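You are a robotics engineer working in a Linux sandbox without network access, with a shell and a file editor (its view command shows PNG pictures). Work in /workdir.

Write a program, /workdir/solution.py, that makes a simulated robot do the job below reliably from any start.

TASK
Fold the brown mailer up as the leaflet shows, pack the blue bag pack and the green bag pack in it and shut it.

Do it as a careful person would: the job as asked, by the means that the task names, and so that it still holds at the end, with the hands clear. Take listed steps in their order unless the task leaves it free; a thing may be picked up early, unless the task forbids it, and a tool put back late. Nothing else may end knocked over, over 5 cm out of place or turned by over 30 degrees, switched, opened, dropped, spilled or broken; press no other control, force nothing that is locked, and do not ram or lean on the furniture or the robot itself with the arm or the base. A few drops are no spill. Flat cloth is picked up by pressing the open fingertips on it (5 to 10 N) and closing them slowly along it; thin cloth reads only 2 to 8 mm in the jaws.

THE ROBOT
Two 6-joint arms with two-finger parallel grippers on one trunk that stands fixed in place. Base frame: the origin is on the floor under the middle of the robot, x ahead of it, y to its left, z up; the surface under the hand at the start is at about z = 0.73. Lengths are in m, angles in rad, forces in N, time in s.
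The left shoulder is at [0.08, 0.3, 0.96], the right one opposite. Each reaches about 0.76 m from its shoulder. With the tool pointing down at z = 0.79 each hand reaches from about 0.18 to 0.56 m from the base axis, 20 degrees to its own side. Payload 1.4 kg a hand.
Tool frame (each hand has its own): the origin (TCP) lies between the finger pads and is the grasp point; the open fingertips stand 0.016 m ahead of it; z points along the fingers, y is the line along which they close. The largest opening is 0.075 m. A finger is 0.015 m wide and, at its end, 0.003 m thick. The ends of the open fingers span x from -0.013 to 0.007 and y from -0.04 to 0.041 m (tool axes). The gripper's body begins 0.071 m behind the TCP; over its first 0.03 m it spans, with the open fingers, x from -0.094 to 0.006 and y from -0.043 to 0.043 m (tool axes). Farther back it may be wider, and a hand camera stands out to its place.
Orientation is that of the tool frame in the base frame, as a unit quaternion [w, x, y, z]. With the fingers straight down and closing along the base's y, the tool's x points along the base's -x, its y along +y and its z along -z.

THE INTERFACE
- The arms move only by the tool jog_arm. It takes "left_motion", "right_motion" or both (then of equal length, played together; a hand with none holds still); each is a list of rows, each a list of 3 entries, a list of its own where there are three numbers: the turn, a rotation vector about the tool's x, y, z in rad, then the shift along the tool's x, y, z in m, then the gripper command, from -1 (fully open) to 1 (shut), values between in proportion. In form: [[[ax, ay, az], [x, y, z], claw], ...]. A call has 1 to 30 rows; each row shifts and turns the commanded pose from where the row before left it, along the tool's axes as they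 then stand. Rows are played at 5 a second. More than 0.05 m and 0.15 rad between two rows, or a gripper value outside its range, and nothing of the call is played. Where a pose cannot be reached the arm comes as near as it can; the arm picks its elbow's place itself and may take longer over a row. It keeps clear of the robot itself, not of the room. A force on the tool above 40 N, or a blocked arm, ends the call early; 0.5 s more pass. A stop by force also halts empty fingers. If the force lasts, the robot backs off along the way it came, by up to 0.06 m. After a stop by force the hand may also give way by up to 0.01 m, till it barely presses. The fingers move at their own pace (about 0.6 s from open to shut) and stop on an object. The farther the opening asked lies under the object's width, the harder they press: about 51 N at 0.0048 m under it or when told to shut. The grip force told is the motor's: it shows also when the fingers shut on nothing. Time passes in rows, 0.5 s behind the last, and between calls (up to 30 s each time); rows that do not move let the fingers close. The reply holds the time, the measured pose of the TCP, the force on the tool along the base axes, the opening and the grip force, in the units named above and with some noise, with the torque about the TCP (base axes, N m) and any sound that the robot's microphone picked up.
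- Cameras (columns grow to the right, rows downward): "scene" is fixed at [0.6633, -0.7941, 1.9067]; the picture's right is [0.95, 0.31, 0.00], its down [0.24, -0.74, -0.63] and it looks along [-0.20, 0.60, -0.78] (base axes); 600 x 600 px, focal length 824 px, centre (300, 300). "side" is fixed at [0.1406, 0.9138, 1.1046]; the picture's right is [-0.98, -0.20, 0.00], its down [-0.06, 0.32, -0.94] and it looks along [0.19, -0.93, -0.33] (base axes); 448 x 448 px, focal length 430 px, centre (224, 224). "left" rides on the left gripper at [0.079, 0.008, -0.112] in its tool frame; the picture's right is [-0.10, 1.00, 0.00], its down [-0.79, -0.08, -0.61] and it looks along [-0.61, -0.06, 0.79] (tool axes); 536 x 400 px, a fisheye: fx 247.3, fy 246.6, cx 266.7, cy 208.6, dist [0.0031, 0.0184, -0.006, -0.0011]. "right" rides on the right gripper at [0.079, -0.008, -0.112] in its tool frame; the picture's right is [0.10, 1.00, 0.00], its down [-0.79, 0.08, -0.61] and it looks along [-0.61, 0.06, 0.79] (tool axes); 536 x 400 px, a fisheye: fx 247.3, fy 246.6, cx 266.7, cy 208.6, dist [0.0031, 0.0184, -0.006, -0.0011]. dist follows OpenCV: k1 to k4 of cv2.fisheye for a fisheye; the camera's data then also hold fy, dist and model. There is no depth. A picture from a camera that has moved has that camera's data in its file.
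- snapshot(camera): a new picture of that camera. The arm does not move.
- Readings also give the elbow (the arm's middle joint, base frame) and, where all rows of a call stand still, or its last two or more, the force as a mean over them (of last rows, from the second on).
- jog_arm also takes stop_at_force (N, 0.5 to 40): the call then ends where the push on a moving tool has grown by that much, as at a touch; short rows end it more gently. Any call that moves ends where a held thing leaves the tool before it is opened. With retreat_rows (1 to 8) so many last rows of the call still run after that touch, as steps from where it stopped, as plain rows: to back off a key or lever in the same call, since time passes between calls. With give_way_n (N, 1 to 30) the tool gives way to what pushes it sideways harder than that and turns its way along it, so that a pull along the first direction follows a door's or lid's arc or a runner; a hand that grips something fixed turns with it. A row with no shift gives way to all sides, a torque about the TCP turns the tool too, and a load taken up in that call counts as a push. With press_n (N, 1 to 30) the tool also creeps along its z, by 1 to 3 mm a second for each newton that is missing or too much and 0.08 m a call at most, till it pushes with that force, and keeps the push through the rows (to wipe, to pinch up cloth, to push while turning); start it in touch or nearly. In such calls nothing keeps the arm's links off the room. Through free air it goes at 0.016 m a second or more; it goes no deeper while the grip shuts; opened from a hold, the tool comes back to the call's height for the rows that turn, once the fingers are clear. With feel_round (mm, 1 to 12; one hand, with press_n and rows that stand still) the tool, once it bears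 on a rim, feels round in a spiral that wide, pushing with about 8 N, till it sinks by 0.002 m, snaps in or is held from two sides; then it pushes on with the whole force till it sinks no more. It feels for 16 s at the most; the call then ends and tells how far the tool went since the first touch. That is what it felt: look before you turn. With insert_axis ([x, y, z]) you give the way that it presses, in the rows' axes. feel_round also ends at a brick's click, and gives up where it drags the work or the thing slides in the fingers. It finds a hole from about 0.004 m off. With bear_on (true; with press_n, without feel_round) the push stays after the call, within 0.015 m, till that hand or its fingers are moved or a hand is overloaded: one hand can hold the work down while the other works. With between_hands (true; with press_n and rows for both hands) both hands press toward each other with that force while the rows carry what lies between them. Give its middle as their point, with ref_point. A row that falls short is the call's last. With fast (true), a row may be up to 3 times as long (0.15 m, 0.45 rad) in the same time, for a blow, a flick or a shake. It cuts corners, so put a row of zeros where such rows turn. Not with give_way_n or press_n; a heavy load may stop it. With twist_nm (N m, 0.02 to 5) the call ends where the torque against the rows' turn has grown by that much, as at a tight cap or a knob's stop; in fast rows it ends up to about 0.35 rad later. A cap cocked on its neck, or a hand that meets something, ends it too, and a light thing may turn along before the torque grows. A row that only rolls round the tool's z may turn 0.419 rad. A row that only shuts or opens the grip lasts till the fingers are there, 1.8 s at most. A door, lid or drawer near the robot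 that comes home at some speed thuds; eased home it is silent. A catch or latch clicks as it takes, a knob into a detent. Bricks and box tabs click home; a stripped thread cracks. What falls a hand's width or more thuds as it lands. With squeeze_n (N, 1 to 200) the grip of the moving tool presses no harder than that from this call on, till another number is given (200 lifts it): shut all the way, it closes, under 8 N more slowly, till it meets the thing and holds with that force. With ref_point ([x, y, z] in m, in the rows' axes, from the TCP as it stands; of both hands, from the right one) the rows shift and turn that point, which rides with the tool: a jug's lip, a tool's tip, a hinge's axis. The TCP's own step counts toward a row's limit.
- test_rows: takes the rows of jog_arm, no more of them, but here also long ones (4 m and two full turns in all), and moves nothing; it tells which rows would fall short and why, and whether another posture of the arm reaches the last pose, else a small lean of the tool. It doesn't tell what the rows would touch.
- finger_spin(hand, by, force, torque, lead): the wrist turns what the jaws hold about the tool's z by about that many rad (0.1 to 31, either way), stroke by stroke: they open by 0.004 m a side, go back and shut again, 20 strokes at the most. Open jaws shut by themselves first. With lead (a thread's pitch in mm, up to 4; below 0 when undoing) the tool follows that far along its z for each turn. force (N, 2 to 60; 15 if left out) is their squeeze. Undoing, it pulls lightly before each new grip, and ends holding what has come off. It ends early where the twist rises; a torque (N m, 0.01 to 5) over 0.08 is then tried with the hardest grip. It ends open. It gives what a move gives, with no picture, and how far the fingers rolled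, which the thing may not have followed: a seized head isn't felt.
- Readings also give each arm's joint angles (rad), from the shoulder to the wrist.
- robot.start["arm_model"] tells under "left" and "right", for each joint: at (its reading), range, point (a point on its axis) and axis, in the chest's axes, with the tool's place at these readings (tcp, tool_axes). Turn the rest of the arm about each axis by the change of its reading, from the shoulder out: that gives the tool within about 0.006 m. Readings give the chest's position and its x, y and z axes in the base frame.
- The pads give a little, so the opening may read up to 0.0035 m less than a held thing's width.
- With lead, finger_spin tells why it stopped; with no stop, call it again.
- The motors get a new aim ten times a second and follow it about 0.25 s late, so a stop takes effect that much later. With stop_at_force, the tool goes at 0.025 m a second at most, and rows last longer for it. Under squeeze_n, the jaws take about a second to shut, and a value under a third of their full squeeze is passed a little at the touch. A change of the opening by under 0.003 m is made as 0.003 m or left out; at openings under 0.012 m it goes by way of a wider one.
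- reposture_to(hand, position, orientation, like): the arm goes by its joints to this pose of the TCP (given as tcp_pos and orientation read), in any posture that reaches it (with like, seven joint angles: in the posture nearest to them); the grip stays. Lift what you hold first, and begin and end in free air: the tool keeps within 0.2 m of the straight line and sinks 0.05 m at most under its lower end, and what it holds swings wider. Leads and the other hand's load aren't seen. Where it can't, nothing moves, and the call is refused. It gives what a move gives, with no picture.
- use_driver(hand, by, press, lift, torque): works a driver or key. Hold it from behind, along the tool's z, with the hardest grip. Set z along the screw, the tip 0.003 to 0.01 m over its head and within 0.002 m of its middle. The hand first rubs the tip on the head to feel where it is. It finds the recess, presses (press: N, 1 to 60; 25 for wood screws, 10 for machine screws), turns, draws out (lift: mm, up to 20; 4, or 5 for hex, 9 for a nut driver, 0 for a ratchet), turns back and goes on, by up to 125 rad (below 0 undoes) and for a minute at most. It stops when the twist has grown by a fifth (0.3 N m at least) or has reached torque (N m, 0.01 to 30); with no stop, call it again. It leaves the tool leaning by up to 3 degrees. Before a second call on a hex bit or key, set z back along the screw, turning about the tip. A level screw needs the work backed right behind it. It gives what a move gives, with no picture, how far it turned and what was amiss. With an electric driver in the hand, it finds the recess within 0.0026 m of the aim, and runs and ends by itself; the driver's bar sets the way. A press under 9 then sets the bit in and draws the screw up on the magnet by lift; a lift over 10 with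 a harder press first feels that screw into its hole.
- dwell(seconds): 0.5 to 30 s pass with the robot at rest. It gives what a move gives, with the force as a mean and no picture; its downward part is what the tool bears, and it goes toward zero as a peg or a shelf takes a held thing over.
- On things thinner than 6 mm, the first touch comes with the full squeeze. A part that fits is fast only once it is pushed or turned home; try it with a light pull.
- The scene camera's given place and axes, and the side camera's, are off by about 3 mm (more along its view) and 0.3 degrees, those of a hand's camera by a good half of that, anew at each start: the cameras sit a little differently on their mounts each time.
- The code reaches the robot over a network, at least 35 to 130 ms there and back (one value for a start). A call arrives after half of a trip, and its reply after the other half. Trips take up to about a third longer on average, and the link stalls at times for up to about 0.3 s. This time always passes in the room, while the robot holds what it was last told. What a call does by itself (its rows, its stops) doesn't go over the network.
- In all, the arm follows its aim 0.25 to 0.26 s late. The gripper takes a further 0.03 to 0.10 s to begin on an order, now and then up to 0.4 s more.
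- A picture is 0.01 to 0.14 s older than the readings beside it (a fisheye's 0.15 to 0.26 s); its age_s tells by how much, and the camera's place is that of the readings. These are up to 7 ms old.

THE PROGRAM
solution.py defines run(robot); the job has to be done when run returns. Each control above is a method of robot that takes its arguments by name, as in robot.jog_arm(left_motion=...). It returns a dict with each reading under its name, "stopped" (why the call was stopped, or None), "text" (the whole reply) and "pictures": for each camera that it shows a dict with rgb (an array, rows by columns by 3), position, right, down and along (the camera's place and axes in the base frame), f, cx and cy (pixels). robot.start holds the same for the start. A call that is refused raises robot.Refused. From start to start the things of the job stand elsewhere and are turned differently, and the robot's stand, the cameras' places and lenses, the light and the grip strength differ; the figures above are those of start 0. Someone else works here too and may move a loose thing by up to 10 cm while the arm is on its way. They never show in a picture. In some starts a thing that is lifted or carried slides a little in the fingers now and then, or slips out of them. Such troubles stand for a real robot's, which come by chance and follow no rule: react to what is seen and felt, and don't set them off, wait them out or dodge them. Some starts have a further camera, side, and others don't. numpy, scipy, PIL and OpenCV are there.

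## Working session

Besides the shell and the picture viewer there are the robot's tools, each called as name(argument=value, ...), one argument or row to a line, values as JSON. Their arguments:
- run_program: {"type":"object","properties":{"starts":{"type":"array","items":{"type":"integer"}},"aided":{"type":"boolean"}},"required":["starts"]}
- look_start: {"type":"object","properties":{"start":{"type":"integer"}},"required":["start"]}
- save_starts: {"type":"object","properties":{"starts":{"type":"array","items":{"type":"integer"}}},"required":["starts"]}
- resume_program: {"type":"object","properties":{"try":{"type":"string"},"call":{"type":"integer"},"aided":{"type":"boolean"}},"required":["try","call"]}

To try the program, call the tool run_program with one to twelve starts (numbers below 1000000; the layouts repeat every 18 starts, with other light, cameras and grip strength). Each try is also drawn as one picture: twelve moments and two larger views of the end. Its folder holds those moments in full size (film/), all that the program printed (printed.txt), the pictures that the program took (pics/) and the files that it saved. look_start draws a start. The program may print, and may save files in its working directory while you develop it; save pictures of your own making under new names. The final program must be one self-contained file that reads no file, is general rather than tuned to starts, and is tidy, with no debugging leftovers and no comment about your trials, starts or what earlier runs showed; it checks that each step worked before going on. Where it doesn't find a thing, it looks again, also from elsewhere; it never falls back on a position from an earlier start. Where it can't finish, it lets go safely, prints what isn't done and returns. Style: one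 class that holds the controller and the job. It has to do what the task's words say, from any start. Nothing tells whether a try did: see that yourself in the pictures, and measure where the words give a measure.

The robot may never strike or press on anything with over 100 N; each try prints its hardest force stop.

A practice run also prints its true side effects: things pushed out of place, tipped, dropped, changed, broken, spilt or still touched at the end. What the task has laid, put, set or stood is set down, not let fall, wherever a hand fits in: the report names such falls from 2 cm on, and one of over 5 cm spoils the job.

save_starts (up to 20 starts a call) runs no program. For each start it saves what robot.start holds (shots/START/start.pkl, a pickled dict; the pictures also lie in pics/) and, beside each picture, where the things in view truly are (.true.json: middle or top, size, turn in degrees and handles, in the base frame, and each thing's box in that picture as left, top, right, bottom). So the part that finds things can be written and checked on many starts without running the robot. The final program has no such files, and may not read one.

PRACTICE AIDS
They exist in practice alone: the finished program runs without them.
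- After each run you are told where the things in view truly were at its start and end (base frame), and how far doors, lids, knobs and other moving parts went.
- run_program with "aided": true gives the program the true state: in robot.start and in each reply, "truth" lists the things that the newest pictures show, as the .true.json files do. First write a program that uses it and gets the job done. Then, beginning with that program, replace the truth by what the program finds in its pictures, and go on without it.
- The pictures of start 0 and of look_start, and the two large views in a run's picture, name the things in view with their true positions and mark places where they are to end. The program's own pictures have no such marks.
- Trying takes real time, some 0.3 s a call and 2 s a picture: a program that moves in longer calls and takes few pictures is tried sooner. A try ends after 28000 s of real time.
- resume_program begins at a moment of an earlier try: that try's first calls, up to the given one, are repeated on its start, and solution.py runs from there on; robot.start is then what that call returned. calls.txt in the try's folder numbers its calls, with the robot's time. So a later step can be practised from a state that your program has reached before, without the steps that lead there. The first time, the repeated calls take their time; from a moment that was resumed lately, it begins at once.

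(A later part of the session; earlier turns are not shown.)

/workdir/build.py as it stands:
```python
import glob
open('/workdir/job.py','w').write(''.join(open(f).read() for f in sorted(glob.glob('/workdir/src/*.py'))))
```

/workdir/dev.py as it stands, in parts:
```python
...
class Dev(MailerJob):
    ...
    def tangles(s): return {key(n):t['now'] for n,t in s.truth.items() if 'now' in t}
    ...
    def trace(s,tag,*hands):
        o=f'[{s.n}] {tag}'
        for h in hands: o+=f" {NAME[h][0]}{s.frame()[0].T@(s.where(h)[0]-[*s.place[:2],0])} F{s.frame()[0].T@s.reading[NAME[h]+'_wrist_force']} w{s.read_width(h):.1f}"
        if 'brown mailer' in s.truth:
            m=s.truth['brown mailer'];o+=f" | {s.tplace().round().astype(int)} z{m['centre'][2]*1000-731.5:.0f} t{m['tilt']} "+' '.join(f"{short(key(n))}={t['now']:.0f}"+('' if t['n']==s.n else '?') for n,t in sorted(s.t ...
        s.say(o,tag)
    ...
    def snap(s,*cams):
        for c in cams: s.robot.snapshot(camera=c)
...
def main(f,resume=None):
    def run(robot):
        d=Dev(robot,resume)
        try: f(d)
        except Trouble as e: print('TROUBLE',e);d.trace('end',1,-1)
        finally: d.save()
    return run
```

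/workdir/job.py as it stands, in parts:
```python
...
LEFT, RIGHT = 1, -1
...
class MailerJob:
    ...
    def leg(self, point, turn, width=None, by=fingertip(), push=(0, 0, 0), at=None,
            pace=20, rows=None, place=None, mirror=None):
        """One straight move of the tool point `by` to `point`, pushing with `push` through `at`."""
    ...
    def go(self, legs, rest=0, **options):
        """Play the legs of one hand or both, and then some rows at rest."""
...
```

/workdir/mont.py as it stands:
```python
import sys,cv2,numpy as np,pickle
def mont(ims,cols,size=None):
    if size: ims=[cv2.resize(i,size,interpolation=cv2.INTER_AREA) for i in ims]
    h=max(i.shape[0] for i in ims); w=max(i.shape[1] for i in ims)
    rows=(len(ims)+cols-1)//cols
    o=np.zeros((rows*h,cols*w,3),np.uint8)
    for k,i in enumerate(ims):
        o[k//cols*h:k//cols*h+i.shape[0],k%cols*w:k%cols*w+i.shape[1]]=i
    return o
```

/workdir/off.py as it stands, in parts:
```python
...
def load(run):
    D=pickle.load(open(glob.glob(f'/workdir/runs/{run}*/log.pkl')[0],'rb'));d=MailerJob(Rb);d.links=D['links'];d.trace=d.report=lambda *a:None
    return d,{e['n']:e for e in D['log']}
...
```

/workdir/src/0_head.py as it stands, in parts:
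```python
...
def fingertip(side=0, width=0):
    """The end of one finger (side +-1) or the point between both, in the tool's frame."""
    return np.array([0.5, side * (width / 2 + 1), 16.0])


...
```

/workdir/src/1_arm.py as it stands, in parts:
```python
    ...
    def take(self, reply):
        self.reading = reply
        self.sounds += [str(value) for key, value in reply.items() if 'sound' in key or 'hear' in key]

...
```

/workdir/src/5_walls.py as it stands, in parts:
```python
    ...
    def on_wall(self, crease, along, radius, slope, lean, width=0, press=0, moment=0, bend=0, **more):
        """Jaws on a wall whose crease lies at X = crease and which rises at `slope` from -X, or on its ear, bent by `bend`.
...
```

```bash
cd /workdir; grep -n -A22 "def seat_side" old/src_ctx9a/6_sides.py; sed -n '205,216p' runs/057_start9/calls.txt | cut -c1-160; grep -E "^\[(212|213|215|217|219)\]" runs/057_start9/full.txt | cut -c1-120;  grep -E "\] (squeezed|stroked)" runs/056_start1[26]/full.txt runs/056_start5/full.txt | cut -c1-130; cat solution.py
```

```text
123:    def seat_side(self, hand):
124-        """Squeeze the rolled side flat low down, then stroke it downward till its two tabs click.
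125-
126-        Where they do not, the back wall's ear is in the way, and the other hand holds that wall upright."""
127-        def jaws(height, width, press=0, **more):
128-            return self.leg((-10, 96, height), (0, 0, -36), width, fingertip(1, max(width, 10)), (0, 0, -press), **more)
129-
130-        self.sounds.clear()
131-        retreat = {}
132-        for stroke in range(4):
133-            self.go({hand: [jaws(28, 38, rows=4), jaws(16, 38, rows=6), jaws(18, 0, rows=7)]}, squeeze_n=200)
134-            self.trace('squeezed', hand)
135-            if not 5 < self.read_width(hand) < 17:
136-                raise Trouble('the rolled side is not in the jaws')
137-            self.go({hand: [jaws(18, 0, rows=2), jaws(10, 0, 16, rows=8), jaws(10, 0, 16, rows=2)]}, squeeze_n=8)
138-            self.snap(NAME[hand])
139-            self.trace('stroked', hand)
140-            seated = ' '.join(self.sounds).count('click') >= 2
141-            if not seated and self.holder:
142-                self.release_box()
143-                retreat = self.nudge_back_wall(-hand)
144-                seated = ' '.join(self.sounds).count('click') >= 2
145-            self.go({hand: jaws(14, 0, rows=4)})
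205 648.4 s snapshot
206 652.2 s jog_arm
207 653.8 s jog_arm
208 655.4 s jog_arm
209 660.3 s jog_arm
210 662.5 s jog_arm
211 664.9 s jog_arm
212 665.0 s snapshot
213 669.1 s jog_arm
214 672.2 s jog_arm
215 672.3 s snapshot
216 673.7 s jog_arm
[212] over r[-3.9 80.1 29.2] F[-1.9 -2.  11.7] w19.3 | [430   4   2] z-0 t0 back=88 front=91 Lbe=87 Lfe=87 Rbe=90 Rfe=89
[213] squeezed r[-3.7 82.9 21.1] F[ 4.7 -5.7 -3.6] w8.5 | [430   5   2] z0 t0 back=86 front=91 Lbe=87 Lfe=87 Rbe=90 Rfe=
[215] stroked r[-5.1 86.9 10.4] F[-0.2  0.5 17.1] w9.8 | [430   5   2] z-0 t0 back=86 front=91 Lbe=87 Lfe=87 Rbe=90 Rfe=
[217] squeezed r[-7.6 85.2 17.7] F[ 4.9 -5.8 -4. ] w8.4 | [429   3   1] z0 t1 back=86 front=92 Lbe=87 Lfe=87 Rbe=90 Rfe=
[219] stroked r[-8.  88.7 10.5] F[-1.3  1.7 18. ] w9.7 | [429   3   1] z-0 t0 back=86 front=91 Lbe=87 Lfe=87 Rbe=90 Rfe=
runs/056_start12/full.txt:[211] squeezed r[-3.3 82.2 22. ] F[ 4.3 -6.4 -3.7] w8.5 | [438   8   0] z0 t0 back=83 front=90 Lbe=91 Lf
runs/056_start12/full.txt:[213] stroked r[-9.  83.7  3.6] F[ 1.1 -2.6 13.4] w9.7 | [438   8   0] z-0 t0 back=87 front=90 Lbe=91 Lf
runs/056_start12/full.txt:[240] squeezed l[-4.6 85.2 19.1] F[ 4.8 -5.6 -4. ] w8.4 | [437  -6   0] z0 t0 back=88? front=91 Lbe=90 L
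runs/056_start12/full.txt:[242] stroked l[-8.4 86.5  4.7] F[ 0.4 -0.4 15.3] w9.3 | [437  -6   0] z-0 t0 back=89 front=91 Lbe=90 Lf
runs/056_start16/full.txt:[247] squeezed r[-6.5 83.7 20.2] F[ 4.6 -5.6 -4.2] w8.5 | [434   3   1] z0 t0 back=84 front=90 Lbe=86 Lf
runs/056_start16/full.txt:[249] stroked r[-11.5  83.8   6.1] F[ 0.3 -0.4 17.6] w9.7 | [434   3   1] z-0 t0 back=88 front=90 Lbe=86
runs/056_start16/full.txt:[276] squeezed l[-4.5 90.3 20.6] F[ 2.9 -3.7 -3.5] w8.5 | [427   3   1] z-0 t0 back=88 front=90 Lbe=90 L
runs/056_start16/full.txt:[278] stroked l[-9.8 90.5  6.5] F[ 1.1 -0.8 15.1] w9.4 | [427   3   1] z-0 t0 back=89 front=90 Lbe=90 Lf
runs/056_start5/full.txt:[270] squeezed r[-8.9 84.4 17.7] F[ 5.  -5.6 -4. ] w8.3 | [427   6   1] z0 t0 back=82 front=92 Lbe=90 Lfe
runs/056_start5/full.txt:[272] stroked r[-12.1  88.5   7.4] F[ 1.1 -0.1 19.4] w9.7 | [427   6   1] z-0 t0 back=82 front=91 Lbe=90 
runs/056_start5/full.txt:[278] squeezed r[-18.4  95.7  13.9] F[ 2.1 -3.7 -3. ] w8.3 | [416  -4   1] z4 t1 back=86 front=87 Lbe=90 
runs/056_start5/full.txt:[280] stroked r[-20.7  97.4   3.4] F[-3.   0.9 23.5] w9.0 | [415  -5   0] z-0 t0 back=86 front=87 Lbe=90 
runs/056_start5/full.txt:[282] squeezed r[-17.4  95.3  12.4] F[ 2.1 -2.4 -2.9] w8.3 | [416  -4   0] z4 t1 back=87 front=87 Lbe=90 
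runs/056_start5/full.txt:[284] stroked r[-21.4  97.6   3.7] F[-3.7  1.1 23. ] w9.1 | [414  -6   0] z-0 t0 back=87 front=87 Lbe=90 
runs/056_start5/full.txt:[286] squeezed r[-16.7  94.8  14.5] F[ 2.8 -3.8 -0.1] w8.3 | [415  -3   1] z4 t1 back=84 front=87 Lbe=90 
runs/056_start5/full.txt:[288] stroked r[-22.7  97.7   3.5] F[-3.5  2.6 23. ] w9.0 | [411  -6   0] z-0 t0 back=84 front=87 Lbe=90 
import sys; sys.path.insert(0,'/workdir')
from dev import *
def f(d):
    d.HIDE='xx'
    d.fold({'back': 86}, 68, d.stand_back_wall)
    d.fold_ears()
    d.roll_sides()
run=main(f,('056_start9',134))
```

```bash
cd /workdir; cat > solution.py <<'E'
import sys; sys.path.insert(0,'/workdir')
from dev import *
def f(d):
    d.HIDE='ear|left'
    hand=RIGHT
    def jaws(height, width, press=0, **more):
        return d.leg((-10, 96, height), (0, 0, -36), width, fingertip(1, max(width, 10)), (0, 0, -press), **more)
    d.go({hand:jaws(20,0,rows=4)},squeeze_n=12)
    d.snap('right');d.trace('sq12',hand)
    down=(d.command[hand][1].T@[0,0,-1]).tolist()
    for F in (12,18,24):
        d.take(d.robot.jog_arm(right_motion=[[[0,0,0],[0,0,0],1]]*10,press_n=F,insert_axis=down))
        print(d.reading['text'][:900] if F==12 else {k:v for k,v in d.reading.items() if 'joint' not in k and 'left_' not in k and k not in('pictures','truth','text') and 'chest' not in k})
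        d.snap('right');d.trace(f'press{F}',hand)
        if d.sounds: break
    d.take(d.robot.jog_arm(right_motion=[[[0,0,0],[0,0,0],1]]*5))
    d.snap('right');d.trace(f'after',hand)
run=main(f,('057_start9',213))
E
```

```text
(no output)
```

resume_program(
  try="057_start9",
  call=213,
  aided=true,
)

```text
start 9: the program ran to its end; ended at 681 s after 10 calls; force stops 0; side effects: order box is still touched; order box front is still touched; order box right side is still touched; order box right inner is still touched; picture: runs/058_start9/film.png
truly, at the start (base frame, m): brown mailer middle [0.533, -0.047, 0.731], turned 47.0 degrees; blue bag pack middle [0.489, 0.256, 0.738], turned -22.0 degrees; brown mailer inside top [0.53, -0.045, 0.733], turned 47.0 degrees; green bag pack middle [0.354, -0.359, 0.738], turned 30.0 degrees; brown mailer tuck flap middle [0.354, 0.117, 0.731], turned to -0.0 degrees (shut 90.0, open 0.0); brown mailer left inner wall middle [0.406, -0.186, 0.731], turned to 0.0 degrees (shut 90.0, open 0.0); brown mailer lid middle [0.411, 0.065, 0.731], turned to -0.0 degrees (shut 90.0, open 0.0); brown mailer left wall top middle [0.427, -0.162, 0.731], turned to 0.0 degrees (shut 90.0, open 0.0); brown mailer left lid wing middle [0.341, -0.011, 0.731], turned to 0.0 degrees (shut 90.0, open 0.0); brown mailer left outer wall middle [0.45, -0.138, 0.731], turned to -0.0 degrees (shut 90.0, open 0.0); brown mailer left back ear middle [0.396, -0.076, 0.731], turned to 0.0 degrees (shut 90.0, open 0.0); brown mailer right lid wing middle [0.481, 0.141, 0.731], turned to 0.0 degrees (shut 90.0, open 0.0); brown mailer left front ear middle [0.516, -0.187, 0.731], turned to -0.0 degrees (shut 90.0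, open 0.0); brown mailer back wall middle [0.471, 0.009, 0.731], turned to -0.0 degrees (shut 90.0, open 0.0); brown mailer right back ear middle [0.549, 0.092, 0.731], turned to 0.0 degrees (shut 90.0, open 0.0); brown mailer front wall middle [0.594, -0.104, 0.731], turned to 0.0 degrees (shut 90.0, open 0.0)
truly, at the end (base frame, m): brown mailer middle [0.431, 0.005, 0.731], turned -88.0 degrees; blue bag pack middle [0.405, 0.469, 0.738], turned 1.0 degrees; brown mailer inside top [0.435, 0.005, 0.733], turned -88.0 degrees; green bag pack middle [0.405, -0.456, 0.738], turned 0.0 degrees; brown mailer right outer wall middle [0.434, -0.089, 0.761], turned to 90.0 degrees (shut 90.0, open 0.0); brown mailer right inner wall middle [0.434, -0.082, 0.764], turned to 111.0 degrees (shut 90.0, open 0.0); brown mailer right front ear middle [0.404, -0.086, 0.759], turned to 89.5 degrees (shut 90.0, open 0.0); brown mailer right back ear middle [0.466, -0.084, 0.761], turned to 89.5 degrees (shut 90.0, open 0.0); brown mailer left front ear middle [0.398, 0.095, 0.759], turned to 87.0 degrees (shut 90.0, open 0.0); brown mailer right wall top middle [0.434, -0.085, 0.792], turned to 69.0 degrees (shut 90.0, open 0.0); brown mailer front wall middle [0.377, 0.003, 0.761], turned to 91.4 degrees (shut 90.0, open 0.0); brown mailer left back ear middle [0.46, 0.097, 0.761], turned to 87.0 degrees (shut 90.0, open 0.0); brown mailer left outer wall middle [0.426, 0.128, 0.732], turned to 0.8 degrees (shut 90.0, open 0.0); brown mailer back wall middle [0.486, 0.007, 0.761], turned to 86.2 degrees (shut 90.0, open 0.0); brown mailer left wall top middle [0.425, 0.16, 0.732], turned to 0.2 degrees (shut 90.0, open 0.0); brown mailer right lid wing middle [0.495, -0.097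, 0.843], turned to 1.2 degrees (shut 90.0, open 0.0)
truly, parts that move: brown mailer tuck flap turns from 90 (shut) to 0 (open) degrees: -0 at the start, -0 to 0.1 on the way, 0.1 at the end; brown mailer left inner wall turns from 90 (shut) to 0 (open) degrees: 0 at the start, 0 to 0 on the way, 0 at the end; brown mailer lid turns from 90 (shut) to 0 (open) degrees: -0 at the start, -1.1 to 0.2 on the way, -0.7 at the end; brown mailer left wall top turns from 90 (shut) to 0 (open) degrees: 0 at the start, 0 to 0.2 on the way, 0.2 at the end; brown mailer left lid wing turns from 90 (shut) to 0 (open) degrees: 0 at the start, -6.8 to 0.5 on the way, -1.3 at the end; brown mailer left outer wall turns from 90 (shut) to 0 (open) degrees: -0 at the start, -0 to 8.2 on the way, 0.8 at the end; brown mailer left back ear turns from 90 (shut) to 0 (open) degrees: 0 at the start, -24 to 146 on the way, 87 at the end; brown mailer right lid wing turns from 90 (shut) to 0 (open) degrees: 0 at the start, 0 to 1.3 on the way, 1.2 at the end
time_s: 673.3
left_tcp_pos: [0.3726, 0.0554, 0.7786]
left_orientation: [0.187, 0.691, 0.675, -0.176]
left_wrist_force: [-0.9, 3.7, 17.8]
left_mean force: [-0.66, 2.56, 16.49]
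left_ft_torque: [-0.34, 0.02, -0.11]
left_grip_width: 0.0024
left_finger_force: 58.2
left_joint angles: [0.574, 0.555, 0.0, 1.988, 0.29, 1.147, -0.955]
left_elbow: [0.1941, 0.214, 1.184]
right_tcp_pos: [0.4165, -0.0903, 0.7611]
right_orientation: [0.303, 0.009, 0.953, 0.016]
right_wrist_force: [-10.2, -2.2, 15.9]
right_mean force: [-4.77, -0.48, 8.13]
right_ft_torque: [-0.24, -0.03, 0.0]
right_grip_width: 0.009
right_finger_force: 15.1
right_joint angles: [0.604, 0.574, 0.0, 2.128, -0.099, 1.883, 0.536]
right_elbow: [0.1951, -0.2072, 1.182]
right joints allow a turn about the tool's z of: [1.396, -2.618]
chest position: [-0.0004, -0.0001, 0.9601]
chest axes: [[1.0, 0.0, 0.0006], [0.0, 1.0, 0.0], [-0.0006, 0.0, 1.0]]
{'stopped': None, 'time_s': 676.0, 'right_tcp_pos': [0.4179, -0.09, 0.7592], 'right_orientation': [0.306, 0.009, 0.952, 0.014], 'right_wrist_force': [-11.4, -3.3, 19.0], 'right_mean force': [-11.05, -3.25, 18.62], 'right_ft_torque': [-0.15, -0.09, 0.0], 'right_grip_width': 0.009, 'right_finger_force': 14.5, 'right_elbow': [0.1962, -0.206, 1.181]}
{'stopped': None, 'time_s': 678.8, 'right_tcp_pos': [0.4279, -0.089, 0.7441], 'right_orientation': [0.328, 0.011, 0.944, 0.012], 'right_wrist_force': [-10.2, -3.4, 23.0], 'right_mean force': [-10.72, -3.88, 20.75], 'right_ft_torque': [-0.09, 0.56, 0.08], 'right_grip_width': 0.0094, 'right_finger_force': 11.5, 'right_elbow': [0.2069, -0.1979, 1.1711]}
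```

```bash
cd /workdir; cat runs/058_start9/full.txt; tail -n 5 runs/058_start9/printed.txt | cut -c1-400; tail -n 12 runs/058_start9/calls.txt
```

```text
[215] sq12 r[-5.1 85.6 19.9] F[ 2.  -2.4 -5.3] w9.0 | [430   4   2] z0 t0 back=86 front=91 Ri=113 Ro=90 Rt=67
[217] press12 r[-5.9 85.  18.2] F[-10.2   2.2  15.9] w9.0 | [430   4   2] z-0 t0 back=86 front=91 Ri=112 Ro=90 Rt=68
[219] press18 r[-4.6 84.4 16.9] F[-11.4   3.3  19. ] w9.0 | [430   4   2] z-0 t0 back=86 front=91 Ri=111 Ro=90 Rt=69
[221] press24 r[ 6.4 83.9  2.6] F[-10.2   3.4  23. ] w9.4 | [431   5   2] z-0 t0 back=86 front=91 Ri=111 Ro=90 Rt=69
[223] after r[ 6.9 83.9  1.9] F[-11.2   4.2  21.7] w9.2 | [431   5   2] z-0 t0 back=86 front=91 Ri=111 Ro=90 Rt=69
right joints allow a turn about the tool's z of: [1.396, -2.618]
chest position: [-0.0004, -0.0001, 0.9601]
chest axes: [[1.0, 0.0, 0.0006], [0.0, 1.0, 0.0], [-0.0006, 0.0, 1.0]]
{'stopped': None, 'time_s': 676.0, 'right_tcp_pos': [0.4179, -0.09, 0.7592], 'right_orientation': [0.306, 0.009, 0.952, 0.014], 'right_wrist_force': [-11.4, -3.3, 19.0], 'right_mean force': [-11.05, -3.25, 18.62], 'right_ft_torque': [-0.15, -0.09, 0.0], 'right_grip_width': 0.009, 'right_finger_force': 14.5, 'right_elbow': [0.1962, -0.206, 1.181]}
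{'stopped': None, 'time_s': 678.8, 'right_tcp_pos': [0.4279, -0.089, 0.7441], 'right_orientation': [0.328, 0.011, 0.944, 0.012], 'right_wrist_force': [-10.2, -3.4, 23.0], 'right_mean force': [-10.72, -3.88, 20.75], 'right_ft_torque': [-0.09, 0.56, 0.08], 'right_grip_width': 0.0094, 'right_finger_force': 11.5, 'right_elbow': [0.2069, -0.1979, 1.1711]}
212 665.0 s snapshot
213 669.1 s jog_arm
214 670.5 s jog_arm
215 670.6 s snapshot
216 673.3 s jog_arm
217 673.4 s snapshot
218 676.0 s jog_arm
219 676.1 s snapshot
220 678.8 s jog_arm
221 678.9 s snapshot
222 680.5 s jog_arm
223 680.6 s snapshot
```

```bash
cd /workdir; cat > solution.py <<'E'
import sys; sys.path.insert(0,'/workdir')
from dev import *
def f(d):
    d.HIDE='ear|left'
    hand=RIGHT
    def jaws(height, width, press=0, **more):
        return d.leg((-10, 96, height), (0, 0, -36), width, fingertip(1, max(width, 10)), (0, 0, -press), **more)
    def hold(slope):
        return d.on_wall(-54,48,32,slope,30,0,press=14,rows=4,place=d.held_place,mirror=d.holder)
    for slope in (88,86):
        d.go({-hand:hold(slope)},rest=2)
        d.snap('right');d.trace(f'lean{slope}',hand,-hand);print(d.tangles()['front'],d.tangles()['back'])
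        d.go({hand: [jaws(18, 0, rows=2), jaws(10, 0, 15, rows=8), jaws(10, 0, 15, rows=2)]}, squeeze_n=8)
        d.snap('right');d.trace('stroked',hand,-hand);print(d.tangles()['front'],d.tangles()['back'])
        if d.sounds: break
        d.go({hand: jaws(14, 0, rows=4)})
        d.go({hand: [jaws(28, 38, rows=4), jaws(16, 38, rows=6), jaws(18, 0, rows=7)]}, squeeze_n=200)
run=main(f,('057_start9',213))
E
```

```text
(no output)
```

resume_program(
  try="057_start9",
  call=213,
  aided=true,
)

```text
start 9: the program ran to its end; ended at 674 s after 4 calls; force stops 0; side effects: order box front is still touched; order box right side is still touched; order box right inner is still touched; picture: runs/059_start9/film.png
truly, at the start (base frame, m): brown mailer middle [0.533, -0.047, 0.731], turned 47.0 degrees; blue bag pack middle [0.489, 0.256, 0.738], turned -22.0 degrees; brown mailer inside top [0.53, -0.045, 0.733], turned 47.0 degrees; green bag pack middle [0.354, -0.359, 0.738], turned 30.0 degrees; brown mailer tuck flap middle [0.354, 0.117, 0.731], turned to -0.0 degrees (shut 90.0, open 0.0); brown mailer left inner wall middle [0.406, -0.186, 0.731], turned to 0.0 degrees (shut 90.0, open 0.0); brown mailer lid middle [0.411, 0.065, 0.731], turned to -0.0 degrees (shut 90.0, open 0.0); brown mailer left wall top middle [0.427, -0.162, 0.731], turned to 0.0 degrees (shut 90.0, open 0.0); brown mailer left lid wing middle [0.341, -0.011, 0.731], turned to 0.0 degrees (shut 90.0, open 0.0); brown mailer left outer wall middle [0.45, -0.138, 0.731], turned to -0.0 degrees (shut 90.0, open 0.0); brown mailer left back ear middle [0.396, -0.076, 0.731], turned to 0.0 degrees (shut 90.0, open 0.0); brown mailer right lid wing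 middle [0.481, 0.141, 0.731], turned to 0.0 degrees (shut 90.0, open 0.0); brown mailer left front ear middle [0.516, -0.187, 0.731], turned to -0.0 degrees (shut 90.0, open 0.0); brown mailer back wall middle [0.471, 0.009, 0.731], turned to -0.0 degrees (shut 90.0, open 0.0); brown mailer right back ear middle [0.549, 0.092, 0.731], turned to 0.0 degrees (shut 90.0, open 0.0); brown mailer front wall middle [0.594, -0.104, 0.731], turned to 0.0 degrees (shut 90.0, open 0.0)
truly, at the end (base frame, m): brown mailer middle [0.43, 0.004, 0.731], turned -88.0 degrees; blue bag pack middle [0.405, 0.469, 0.738], turned 1.0 degrees; brown mailer inside top [0.434, 0.005, 0.733], turned -88.0 degrees; green bag pack middle [0.405, -0.456, 0.738], turned 0.0 degrees; brown mailer right front ear middle [0.402, -0.086, 0.76], turned to 89.5 degrees (shut 90.0, open 0.0); brown mailer right outer wall middle [0.433, -0.089, 0.761], turned to 89.7 degrees (shut 90.0, open 0.0); brown mailer right inner wall middle [0.432, -0.082, 0.763], turned to 99.7 degrees (shut 90.0, open 0.0); brown mailer right wall top middle [0.432, -0.086, 0.791], turned to 80.6 degrees (shut 90.0, open 0.0); brown mailer left front ear middle [0.396, 0.095, 0.76], turned to 87.0 degrees (shut 90.0, open 0.0); brown mailer front wall middle [0.375, 0.003, 0.761], turned to 88.7 degrees (shut 90.0, open 0.0); brown mailer left back ear middle [0.459, 0.096, 0.761], turned to 87.0 degrees (shut 90.0, open 0.0); brown mailer left outer wall middle [0.426, 0.127, 0.732], turned to 0.8 degrees (shut 90.0, open 0.0); brown mailer back wall middle [0.485, 0.006, 0.761], turned to 87.5 degrees (shut 90.0, open 0.0); brown mailer left wall top middle [0.425, 0.16, 0.732], turned to 0.2 degrees (shut 90.0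, open 0.0); brown mailer right lid wing middle [0.491, -0.097, 0.843], turned to 1.2 degrees (shut 90.0, open 0.0); brown mailer left lid wing middle [0.487, 0.11, 0.843], turned to -1.3 degrees (shut 90.0, open 0.0)
truly, parts that move: brown mailer tuck flap turns from 90 (shut) to 0 (open) degrees: -0 at the start, -0 to -0 on the way, -0 at the end; brown mailer left inner wall turns from 90 (shut) to 0 (open) degrees: 0 at the start, 0 to 0 on the way, 0 at the end; brown mailer lid turns from 90 (shut) to 0 (open) degrees: -0 at the start, -0 to -0 on the way, -0 at the end; brown mailer left wall top turns from 90 (shut) to 0 (open) degrees: 0 at the start, 0 to 0.2 on the way, 0.2 at the end; brown mailer left lid wing turns from 90 (shut) to 0 (open) degrees: 0 at the start, -1.3 to 0 on the way, -1.3 at the end; brown mailer left outer wall turns from 90 (shut) to 0 (open) degrees: -0 at the start, -0 to 0.8 on the way, 0.8 at the end; brown mailer left back ear turns from 90 (shut) to 0 (open) degrees: 0 at the start, 0 to 87 on the way, 87 at the end; brown mailer right lid wing turns from 90 (shut) to 0 (open) degrees: 0 at the start, 0 to 1.2 on the way, 1.2 at the end
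89.9 86.2
88.7 87.5
```

```bash
cd /workdir
for r in 056_start12 056_start16; do echo == $r; grep -E "\] (near|inside|above|astride|gripped|look|laid|aside|pack)|MARK (blue|green)|WITHDRAW" runs/$r/full.txt | sed -E 's/ F\[[^]]*\]//g' | awk -F'[][]' '$2>255 || /MARK/' | cut -c1-110 | head -48; done
```

```text
== 056_start12
[263] look [439.7  35.   48.7] 0.77 438 err [-6.3 -0.  -1.3] t0 lid=-0(-0)
[265] near blue [358.2 466.5   0. ] 0.92 err [-4.8  1.5 -1. ]
[267] near blue [357.2 467.    0. ] 0.82 err [-5.8  2.  -1. ]
[268] astride l[272.8 341.8   2.8] w74.7 | [446  35  50] z-0 t0 back=90 front=90 Lbe=90 Lfe=90 Li=98 Lo=90 Lt=
[269] gripped l[273.9 340.8   2.9] w54.3 | [446  35  50] z-0 t0 back=90 front=90 Lbe=90 Lfe=90 Li=98 Lo=90 Lt=
[270] above l[-11.2  -3.1  81.2] w54.3 | [446  35  50] z-0 t0 back=90 front=90 Lbe=90 Lfe=90 Li=98 Lo=90 Lt=81
[274] inside blue [428.2  40.  138.7] 0.78 err [-6.8  1.  -1.3]
[277] inside blue [434.2  35.5 138.7] 0.79 err [-5.8 -0.5 -1.3]
[282] look [440.8  32.3  48.5] 0.77 436 err [-6.2 -0.7 -0.5] t0 lid=-1(-1)
MARK blue 282 t=784.6
[292] look [440.4  -1.2  -0.2] 0.88 481 err [-4.6 -0.2 -1.2] t0 lid=0(-1)
[302] look [440.  -35.5 -49.2] 0.92 504 err [-5.   0.5 -0.2] t0 lid=0(-1)
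[304] near green [ 368.7 -470.5    0. ] 0.85 err [-10.3  -1.5  -1. ]
[306] near green [ 367.7 -468.5    0. ] 0.79 err [-11.3   0.5  -1. ]
[307] astride r[285.9 336.1   3.1] w75.0 | [445 -36 -49] z-0 t0 back=89 front=90 Lbe=90? Lfe=90 Li=98? Lo=90? 
[308] gripped r[288.7 335.1   3.9] w53.8 | [445 -36 -49] z-0 t0 back=89 front=90 Lbe=90? Lfe=90 Li=98? Lo=90? 
[309] above r[-9.9 -3.5 81.1] w53.8 | [445 -36 -49] z-0 t0 back=89 front=90 Lbe=90? Lfe=90 Li=98 Lo=90 Lt=81 R
[313] inside green [431.5 -38.   40.8] 0.77 err [-6.5  0.  -1.2]
[316] inside green [443.5 -30.5  40.8] 0.78 err [-2.5  1.5 -1.2]
[321] look [439.1 -36.6 -49. ] 0.92 505 err [-5.9 -0.6  0. ] t0 lid=0(-1)
MARK green 321 t=865.1
[329] look [429.9   2.6  -0.7] 0.91 275 err [-5.1 -0.4 -0.7] t0 lid=0(-1)
[337] look [429.6   2.5  -0.3] 0.83 261 err [-5.4 -0.5 -0.3] t0 lid=1(-1) Lw=103(104)
[343] look [429.8   6.2  -0.7] 0.84 458 err [-4.2  2.2 -0.7] t0 lid=1(-1)
[351] look [429.4  -2.1  -1.8] 0.83 240 err [-4.6  2.9 -0.8] t0 lid=1(-1)
[359] look [430.   -1.7  -1.6] 0.86 225 err [-5.   2.3 -1.6] t0 lid=-0(-1) Rw=100(104)
[367] look [444.4 -53.9  98.3] 0.80 406 err [-5.6 -0.9 -0.7] t0 lid=-0(-1)
[377] look [445.3 -48.9  98.8] 0.86 465 err [-5.7  0.1  0.8] t0 lid=2(-0) tuck=50(54)
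[395] look [453.4 -45.6 101.9] 0.85 367 err [-5.6 -0.6 -0.1] t0 lid=67(66) tuck=103(104)
[403] look [449.7 -45.8 101.6] 0.89 380 err [-6.3  1.2 -0.4] t0 lid=91(91) tuck=89(88)
== 056_start16
[260] look [433.7  -0.3   0.1] 0.86 556 err [ 2.7 -1.3  0.1] t0 back=88(88)
[268] look [429.7   3.8   2. ] 0.82 308 err [ 1.7 -3.2 -0. ] t1 back=89(88)
[283] look [428.1   2.3   2. ] 0.83 248 err [ 2.1 -1.7  0. ] t0 back=89(89) Lo=97(90) Lt=80(81) Li=99(99)
[289] look [426.5   2.3   2. ] 0.70 476 err [ 2.5 -1.7  0. ] t0 lid=1(-0)
[299] look [442.7  38.2  50. ] 0.54 463 err [-1.3  0.2  0. ] t0 lid=0(-0)
[301] near blue [435.  475.5   0. ] 0.81 err [-2.  -2.5  1. ]
[303] near blue [434. 476.   0.] 0.71 err [-3. -2.  1.]
[304] astride l[333.  281.    5.7] w74.6 | [444  38  50] z-0 t0 back=90 front=90 Lbe=90 Lfe=90 Li=99 Lo=90 Lt=
[305] gripped l[333.2 281.1   5.2] w54.2 | [444  38  50] z-0 t0 back=90 front=90 Lbe=90 Lfe=90 Li=99 Lo=90 Lt=
[307] above l[-2.7  0.4 77.6] w54.2 | [444  38  50] z-0 t0 back=90 front=90 Lbe=90 Lfe=90 Li=99 Lo=90 Lt=81 Rb
[311] inside blue [420.7  58.2 138. ] 0.78 err [-14.3  13.2  -2. ]
[314] inside blue [462.7  20.7 138. ] 0.80 err [ 3.7 -1.3 -1. ]
[317] inside blue [450.7  28.2 138. ] 0.85 err [ 0.7 -0.8 -1. ]
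[320] inside blue [449.2  31.2 138. ] 0.87 err [ 2.2 -0.8 -1. ]
[321] WITHDRAW the blue pack is not seen in the middle of the mailer
[335] look [467.6  17.5  47.4] 0.66 427 err [ 0.6 -1.5  0.4] t0 lid=0(-0)
[345] look [438.7  39.8  49.9] 0.52 461 err [-1.3 -0.2 -0.1] t0 lid=0(-0)
[348] inside blue [412.2  59.8 139.9] 0.83 err [-5.8  4.8 -0.1]
[351] inside blue [412.2  59.8 139.9] 0.83 err [-5.8  4.8 -0.1]
[355] inside blue [439.2  34.3 139.9] 0.77 err [ 4.2 -2.7 -0.1]
[360] look [440.1  38.5  49.8] 0.53 462 err [-0.9 -0.5 -0.2] t0 lid=0(-0)
MARK blue 360 t=946.7
[370] look [442.8  -1.3   0.7] 0.86 458 err [ 1.8 -1.3 -0.3] t0 lid=1(-0)
[380] look [439.2 -32.9 -47.8] 0.72 465 err [ 1.2 -1.9  0.2] t0 lid=1(-1)
[382] near green [ 435. -466.    0.] 0.78 err [ 5.  3. -1.]
[384] near green [ 435.5 -467.     0. ] 0.68 err [ 5.5  2.  -1. ]
[385] astride r[322.2 294.2   4.8] w75.0 | [438 -31 -48] z-0 t0 back=90 front=90 Lbe=90? Lfe=90 Li=98? Lo=90 L
[386] gripped r[324.2 294.2   5.1] w54.3 | [438 -31 -48] z-0 t0 back=90 front=90 Lbe=90? Lfe=90 Li=98? Lo=90 L
[388] above r[-14.   -0.9  78.2] w54.3 | [438 -31 -48] z-0 t0 back=90 front=90 Lbe=90? Lfe=90 Li=98 Lo=90 Lt=8
[392] inside green [426.2 -33.9  44.2] 0.78 err [0.2 0.1 0.2]
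[395] inside green [438.2 -24.9  44.2] 0.76 err [-0.8 -0.9  0.2]
[400] look [439.1 -33.1 -47.7] 0.64 467 err [ 1.1 -2.1  0.3] t0 lid=1(-1)
MARK green 400 t=1033.6
[408] look [428.5  -0.5   0.9] 0.80 244 err [ 2.5 -2.5 -0.1] t0 lid=1(-0)
[416] look [429.9  -2.1   0.3] 0.87 247 err [ 2.9 -2.1  0.3] t0 lid=2(-0) Lw=103(104)
[422] look [429.6  -1.3   0.4] 0.83 475 err [ 2.6 -2.3  0.4] t0 lid=1(-1)
[430] look [432.5  -1.2   0.4] 0.73 255 err [ 2.5 -1.2  0.4] t0 lid=2(-1)
[438] look [433.8   0.9   1. ] 0.92 225 err [ 2.8 -2.1  0. ] t0 lid=1(-1) Rw=105(104)
[446] look [440.8 -50.5 100.2] 0.67 397 err [ 0.8 -1.5  0.2] t0 lid=1(-1)
[456] look [447.9 -43.  100.1] 0.76 431 err [-0.1 -2.   0.1] t0 lid=2(-0) tuck=42(53)
[474] look [456.4 -43.4 103.4] 0.85 430 err [ 1.4 -2.4 -0.6] t0 lid=34(33) tuck=67(68)
[488] WITHDRAW stopped in row 4 (right hand): the held thing left the tool; the commanded pose is now the meas
[502] look [465.7 -39.  101.2] 0.78 357 err [ 1.7 -1.  -0.8] t0 lid=68(69) tuck=82(102)
[510] look [461.9 -40.7 101.2] 0.78 374 err [ 0.9  0.3 -0.8] t0 lid=92(91) tuck=89(88)
```

```bash
cd /workdir; python3 - <<'E'
import pickle,cv2,numpy as np
from mont import mont
ims=[]
for run,ns in(('056_start16',(303,311,348,392)),('056_start12',(274,313))):
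    D=pickle.load(open(f'runs/{run}/log.pkl','rb'))
    for e in D['log']:
        if e['kind']=='snap' and e['n'] in ns:
            im=e['cam']['rgb'][:,:,::-1].copy();cv2.putText(im,str(e['n']),(5,25),0,0.9,(0,0,255),2);ims.append(cv2.resize(im,None,fx=.8,fy=.8,interpolation=cv2.INTER_AREA))
cv2.imwrite('v/a.png',mont(ims,3))
E
cat t5.py | head -40; cat off.py | head -30
```

```text
"""replay the looks of runs offline"""
from off import *
import re
def looks(run):
    D=pickle.load(open(f'/workdir/runs/{run}/log.pkl','rb'));d=MailerJob(Rb);d.links=D['links'];L={e['n']:e for e in D['log']}
    for l in open(f'/workdir/runs/{run}/full.txt'):
        m=re.match(r'\[(\d+)\] look',l)
        if m:
            n=int(m[1]);k=n
            while L[k]['c']!='scene': k-=1
            yield d,n,[view(d,L[i]) for i in range(k,n+1)],L[n]
if __name__=='__main__':
  rng=np.random.default_rng(0)
  for run in sys.argv[2:]:
    for d,n,views,e in list(looks(run))[:int(sys.argv[1])]:
        T=tangles(e);tp=tplace(e);A={**dict.fromkeys(PANELS,0.),**T};o=f'{run} {n}';t0=time.time()
        for k in range(3):
            a=dict(A);loose=['back'] if a['back']>10 else ['front'];a[loose[0]]+=(-7,0,7)[k]
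            p,a,sh,c=d.fit_place(views,tp+rng.normal(size=3)*[7,7,2.5],a,(14,10,7,5,3,2,2),loose)
            o+=f' | {p-tp} {a[loose[0]]-A[loose[0]]:+.1f} {sh:.2f}'
        print(o,c,f'{(time.time()-t0)/3:.1f}s')
"""offline: rebuild views from a run's log"""
import build,pickle,glob,sys,time
from dev import *
from mont import mont
class Rb: start=dict(pickle.load(open('/workdir/shots/14/start.pkl','rb')));Refused=Exception
def load(run):
    D=pickle.load(open(glob.glob(f'/workdir/runs/{run}*/log.pkl')[0],'rb'));d=MailerJob(Rb);d.links=D['links'];d.trace=d.report=lambda *a:None
    return d,{e['n']:e for e in D['log']}
def view(d,e,error=None):
    d.reading=e['r'];d.target=dict(e['target']);d.error=dict(error or e['error']);d.place=e['place'].copy();d.angle=dict(e['angle'])
    class R:
        def snapshot(camera): return {'pictures':{camera:e['cam']}}
    d.robot=R;return d.picture(e['c'])
def tplace(e):
    m=e['truth']['brown mailer'];return np.array([m['centre'][0]*1000,m['centre'][1]*1000,wrap(m['yaw']+90)])
def tangles(e): return {key(n):t['now'] for n,t in e['truth'].items() if 'now' in t}
def overlay(d,v,place=None,angle=None,col=(0,255,255)):
    im=v.lens['rgb'][:,:,::-1].copy();P=project(v,d.rims(d.place if place is None else place,angle or d.angle)[0])
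    for p in P:
        if np.isfinite(p).all() and np.abs(p).max()<2000: cv2.circle(im,(int(p[0]*8+.5),int(p[1]*8+.5)),5,col,-1,cv2.LINE_AA,3)
    return im
```

View /workdir/v/a.png

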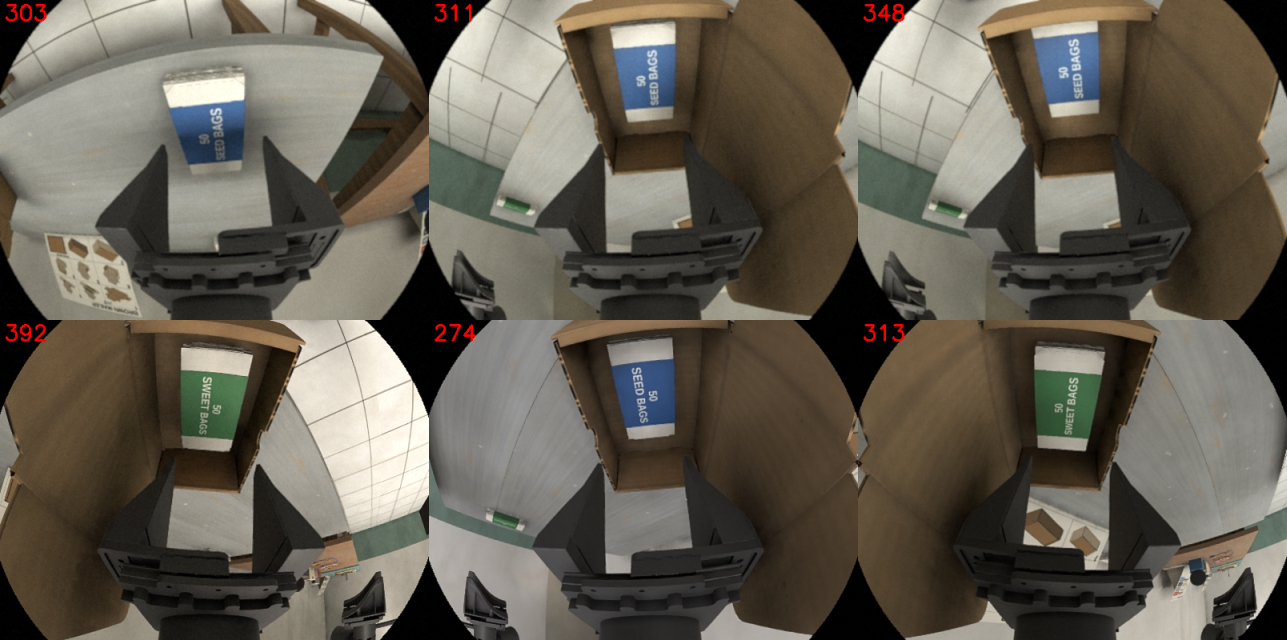

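```bash
cd /workdir; for r in 056_start12 056_start16 ; do echo == $r; grep -E "\] (tuck bent|grip tuck|lowered|pushed|down|pressed)|STOP 4" runs/$r/full.txt | sed -E 's/ [LR](be|fe|i|o|t)=[0-9?-]+//g' | cut -c1-230; done
```

```text
== 056_start12
[369] grip tuck flap r[ 58.3  30.5 196. ] F[0.1 2.9 3.2] w2.1 | [450 -53  99] z0 t0 back=90 front=90 Lw=103 Rw=103
[371] tuck bent r[ 42.3  29.8 164.1] F[-0.2  0.8  9.3] w2.1 | [451 -58  98] z10 t11 back=90 front=90 Lw=103 lid=5 Rw=103 tuck=92
[381] lowered r[-28.5   1.5 131.9] F[0.4 0.5 3.9] w50.0 l[57.   2.6 42.4] F[1.9 2.1 3.3] w0.0 | [451 -49  98] z-0 t0 back=91 front=90 Lw=103 lid=46 Rw=103 tuck=66
[386] pushed r[ -6.2  -4.  118.3] F[-9.1  3.   5.6] w50.5 l[56.4  1.8 42.5] F[7.4 1.8 3.2] w0.0 | [458 -48 101] z0 t0 back=91 front=90 Lw=103 lid=44 Rw=103 tuck=116
[390] down r[-16.7 -12.6  77.9] F[-5.2 -1.7  5.1] w50.5 l[56.8  2.6 41.3] F[7.6 2.4 2.2] w0.0 | [462 -46 103] z-0 t0 back=90 front=90 Lw=103 lid=70 Rw=103 tuck=116
[398] pressed r[-22.6   7.   60.3] F[-0.9  3.  14.2] w0.0 | [456 -47 102] z-0 t0 back=91 front=89 Lw=103 lid=92 Rw=103 tuck=88
== 056_start16
[448] grip tuck flap r[ 54.4  32.  195.7] F[-2.9  5.4  0.2] w2.0 | [442 -49 102] z-0 t0 back=90 front=90 Lw=103 Rw=103
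[450] tuck bent r[ 40.7  33.7 164.9] F[ 1.1  2.2 10.8] w2.0 | [440 -50  99] z10 t10 back=90 front=90 Lw=103 lid=6 Rw=103 tuck=89
[460] lowered r[-26.3   5.4 139.3] F[ 1.2 -1.6  3. ] w50.0 l[57.3  0.8 40.3] F[2.1 2.  2.7] w0.0 | [448 -41 100] z-0 t0 back=91 front=90? Lw=103 lid=37 Rw=103 tuck=72
[465] pushed r[  0.1   0.9 119.5] F[-8.4  5.1  5.6] w50.4 l[57.5 -0.5 38.5] F[6.1 0.8 2.2] w0.0 | [457 -39 103] z-0 t0 back=91 front=90 Lw=103 lid=32 Rw=103 tuck=116
[469] down r[-12.   -9.1  81.6] F[-3.7  0.1  5.1] w49.8 l[57.7 -0.9 38.7] F[3.6 0.4 2.1] w0.0 | [461 -37 104] z-0 t0 back=91 front=90 Lw=103 lid=62 Rw=103 tuck=116
[478] lowered r[-25.2   8.2 125.5] F[ 0.9 -0.3  3.9] w49.6 l[58.9 -0.8 38.6] F[2.6 2.4 2.6] w0.0 | [455 -41 104] z-0 t0 back=91 front=90 Lw=103 lid=46 Rw=103 tuck=72
[483] pushed r[  4.9   3.7 123.9] F[-8.3  4.7  7.6] w49.8 l[59.1 -1.  35.4] F[7.9 1.  1.2] w0.0 | [464 -43 105] z6 t7 back=90 front=90 Lw=103 lid=46 Rw=103 tuck=116
[487] down r[-11.6   4.5  72.9] F[-6.   0.6  5.1] w50.3 l[59.1 -0.8 35. ] F[6.4 0.2 2.5] w0.0 | [461 -40 102] z-0 t0 back=90 front=90 Lw=103 lid=72 Rw=103 tuck=116
STOP 488 stopped in row 4 (right hand): the held thing left the tool; the commanded pose is now the measured one []
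[505] pressed r[-27.6  10.5  59.7] F[-0.8  4.7 16.2] w0.0 | [461 -41 102] z-0 t0 back=91 front=89 Lw=103 lid=91 Rw=103 tuck=88
```

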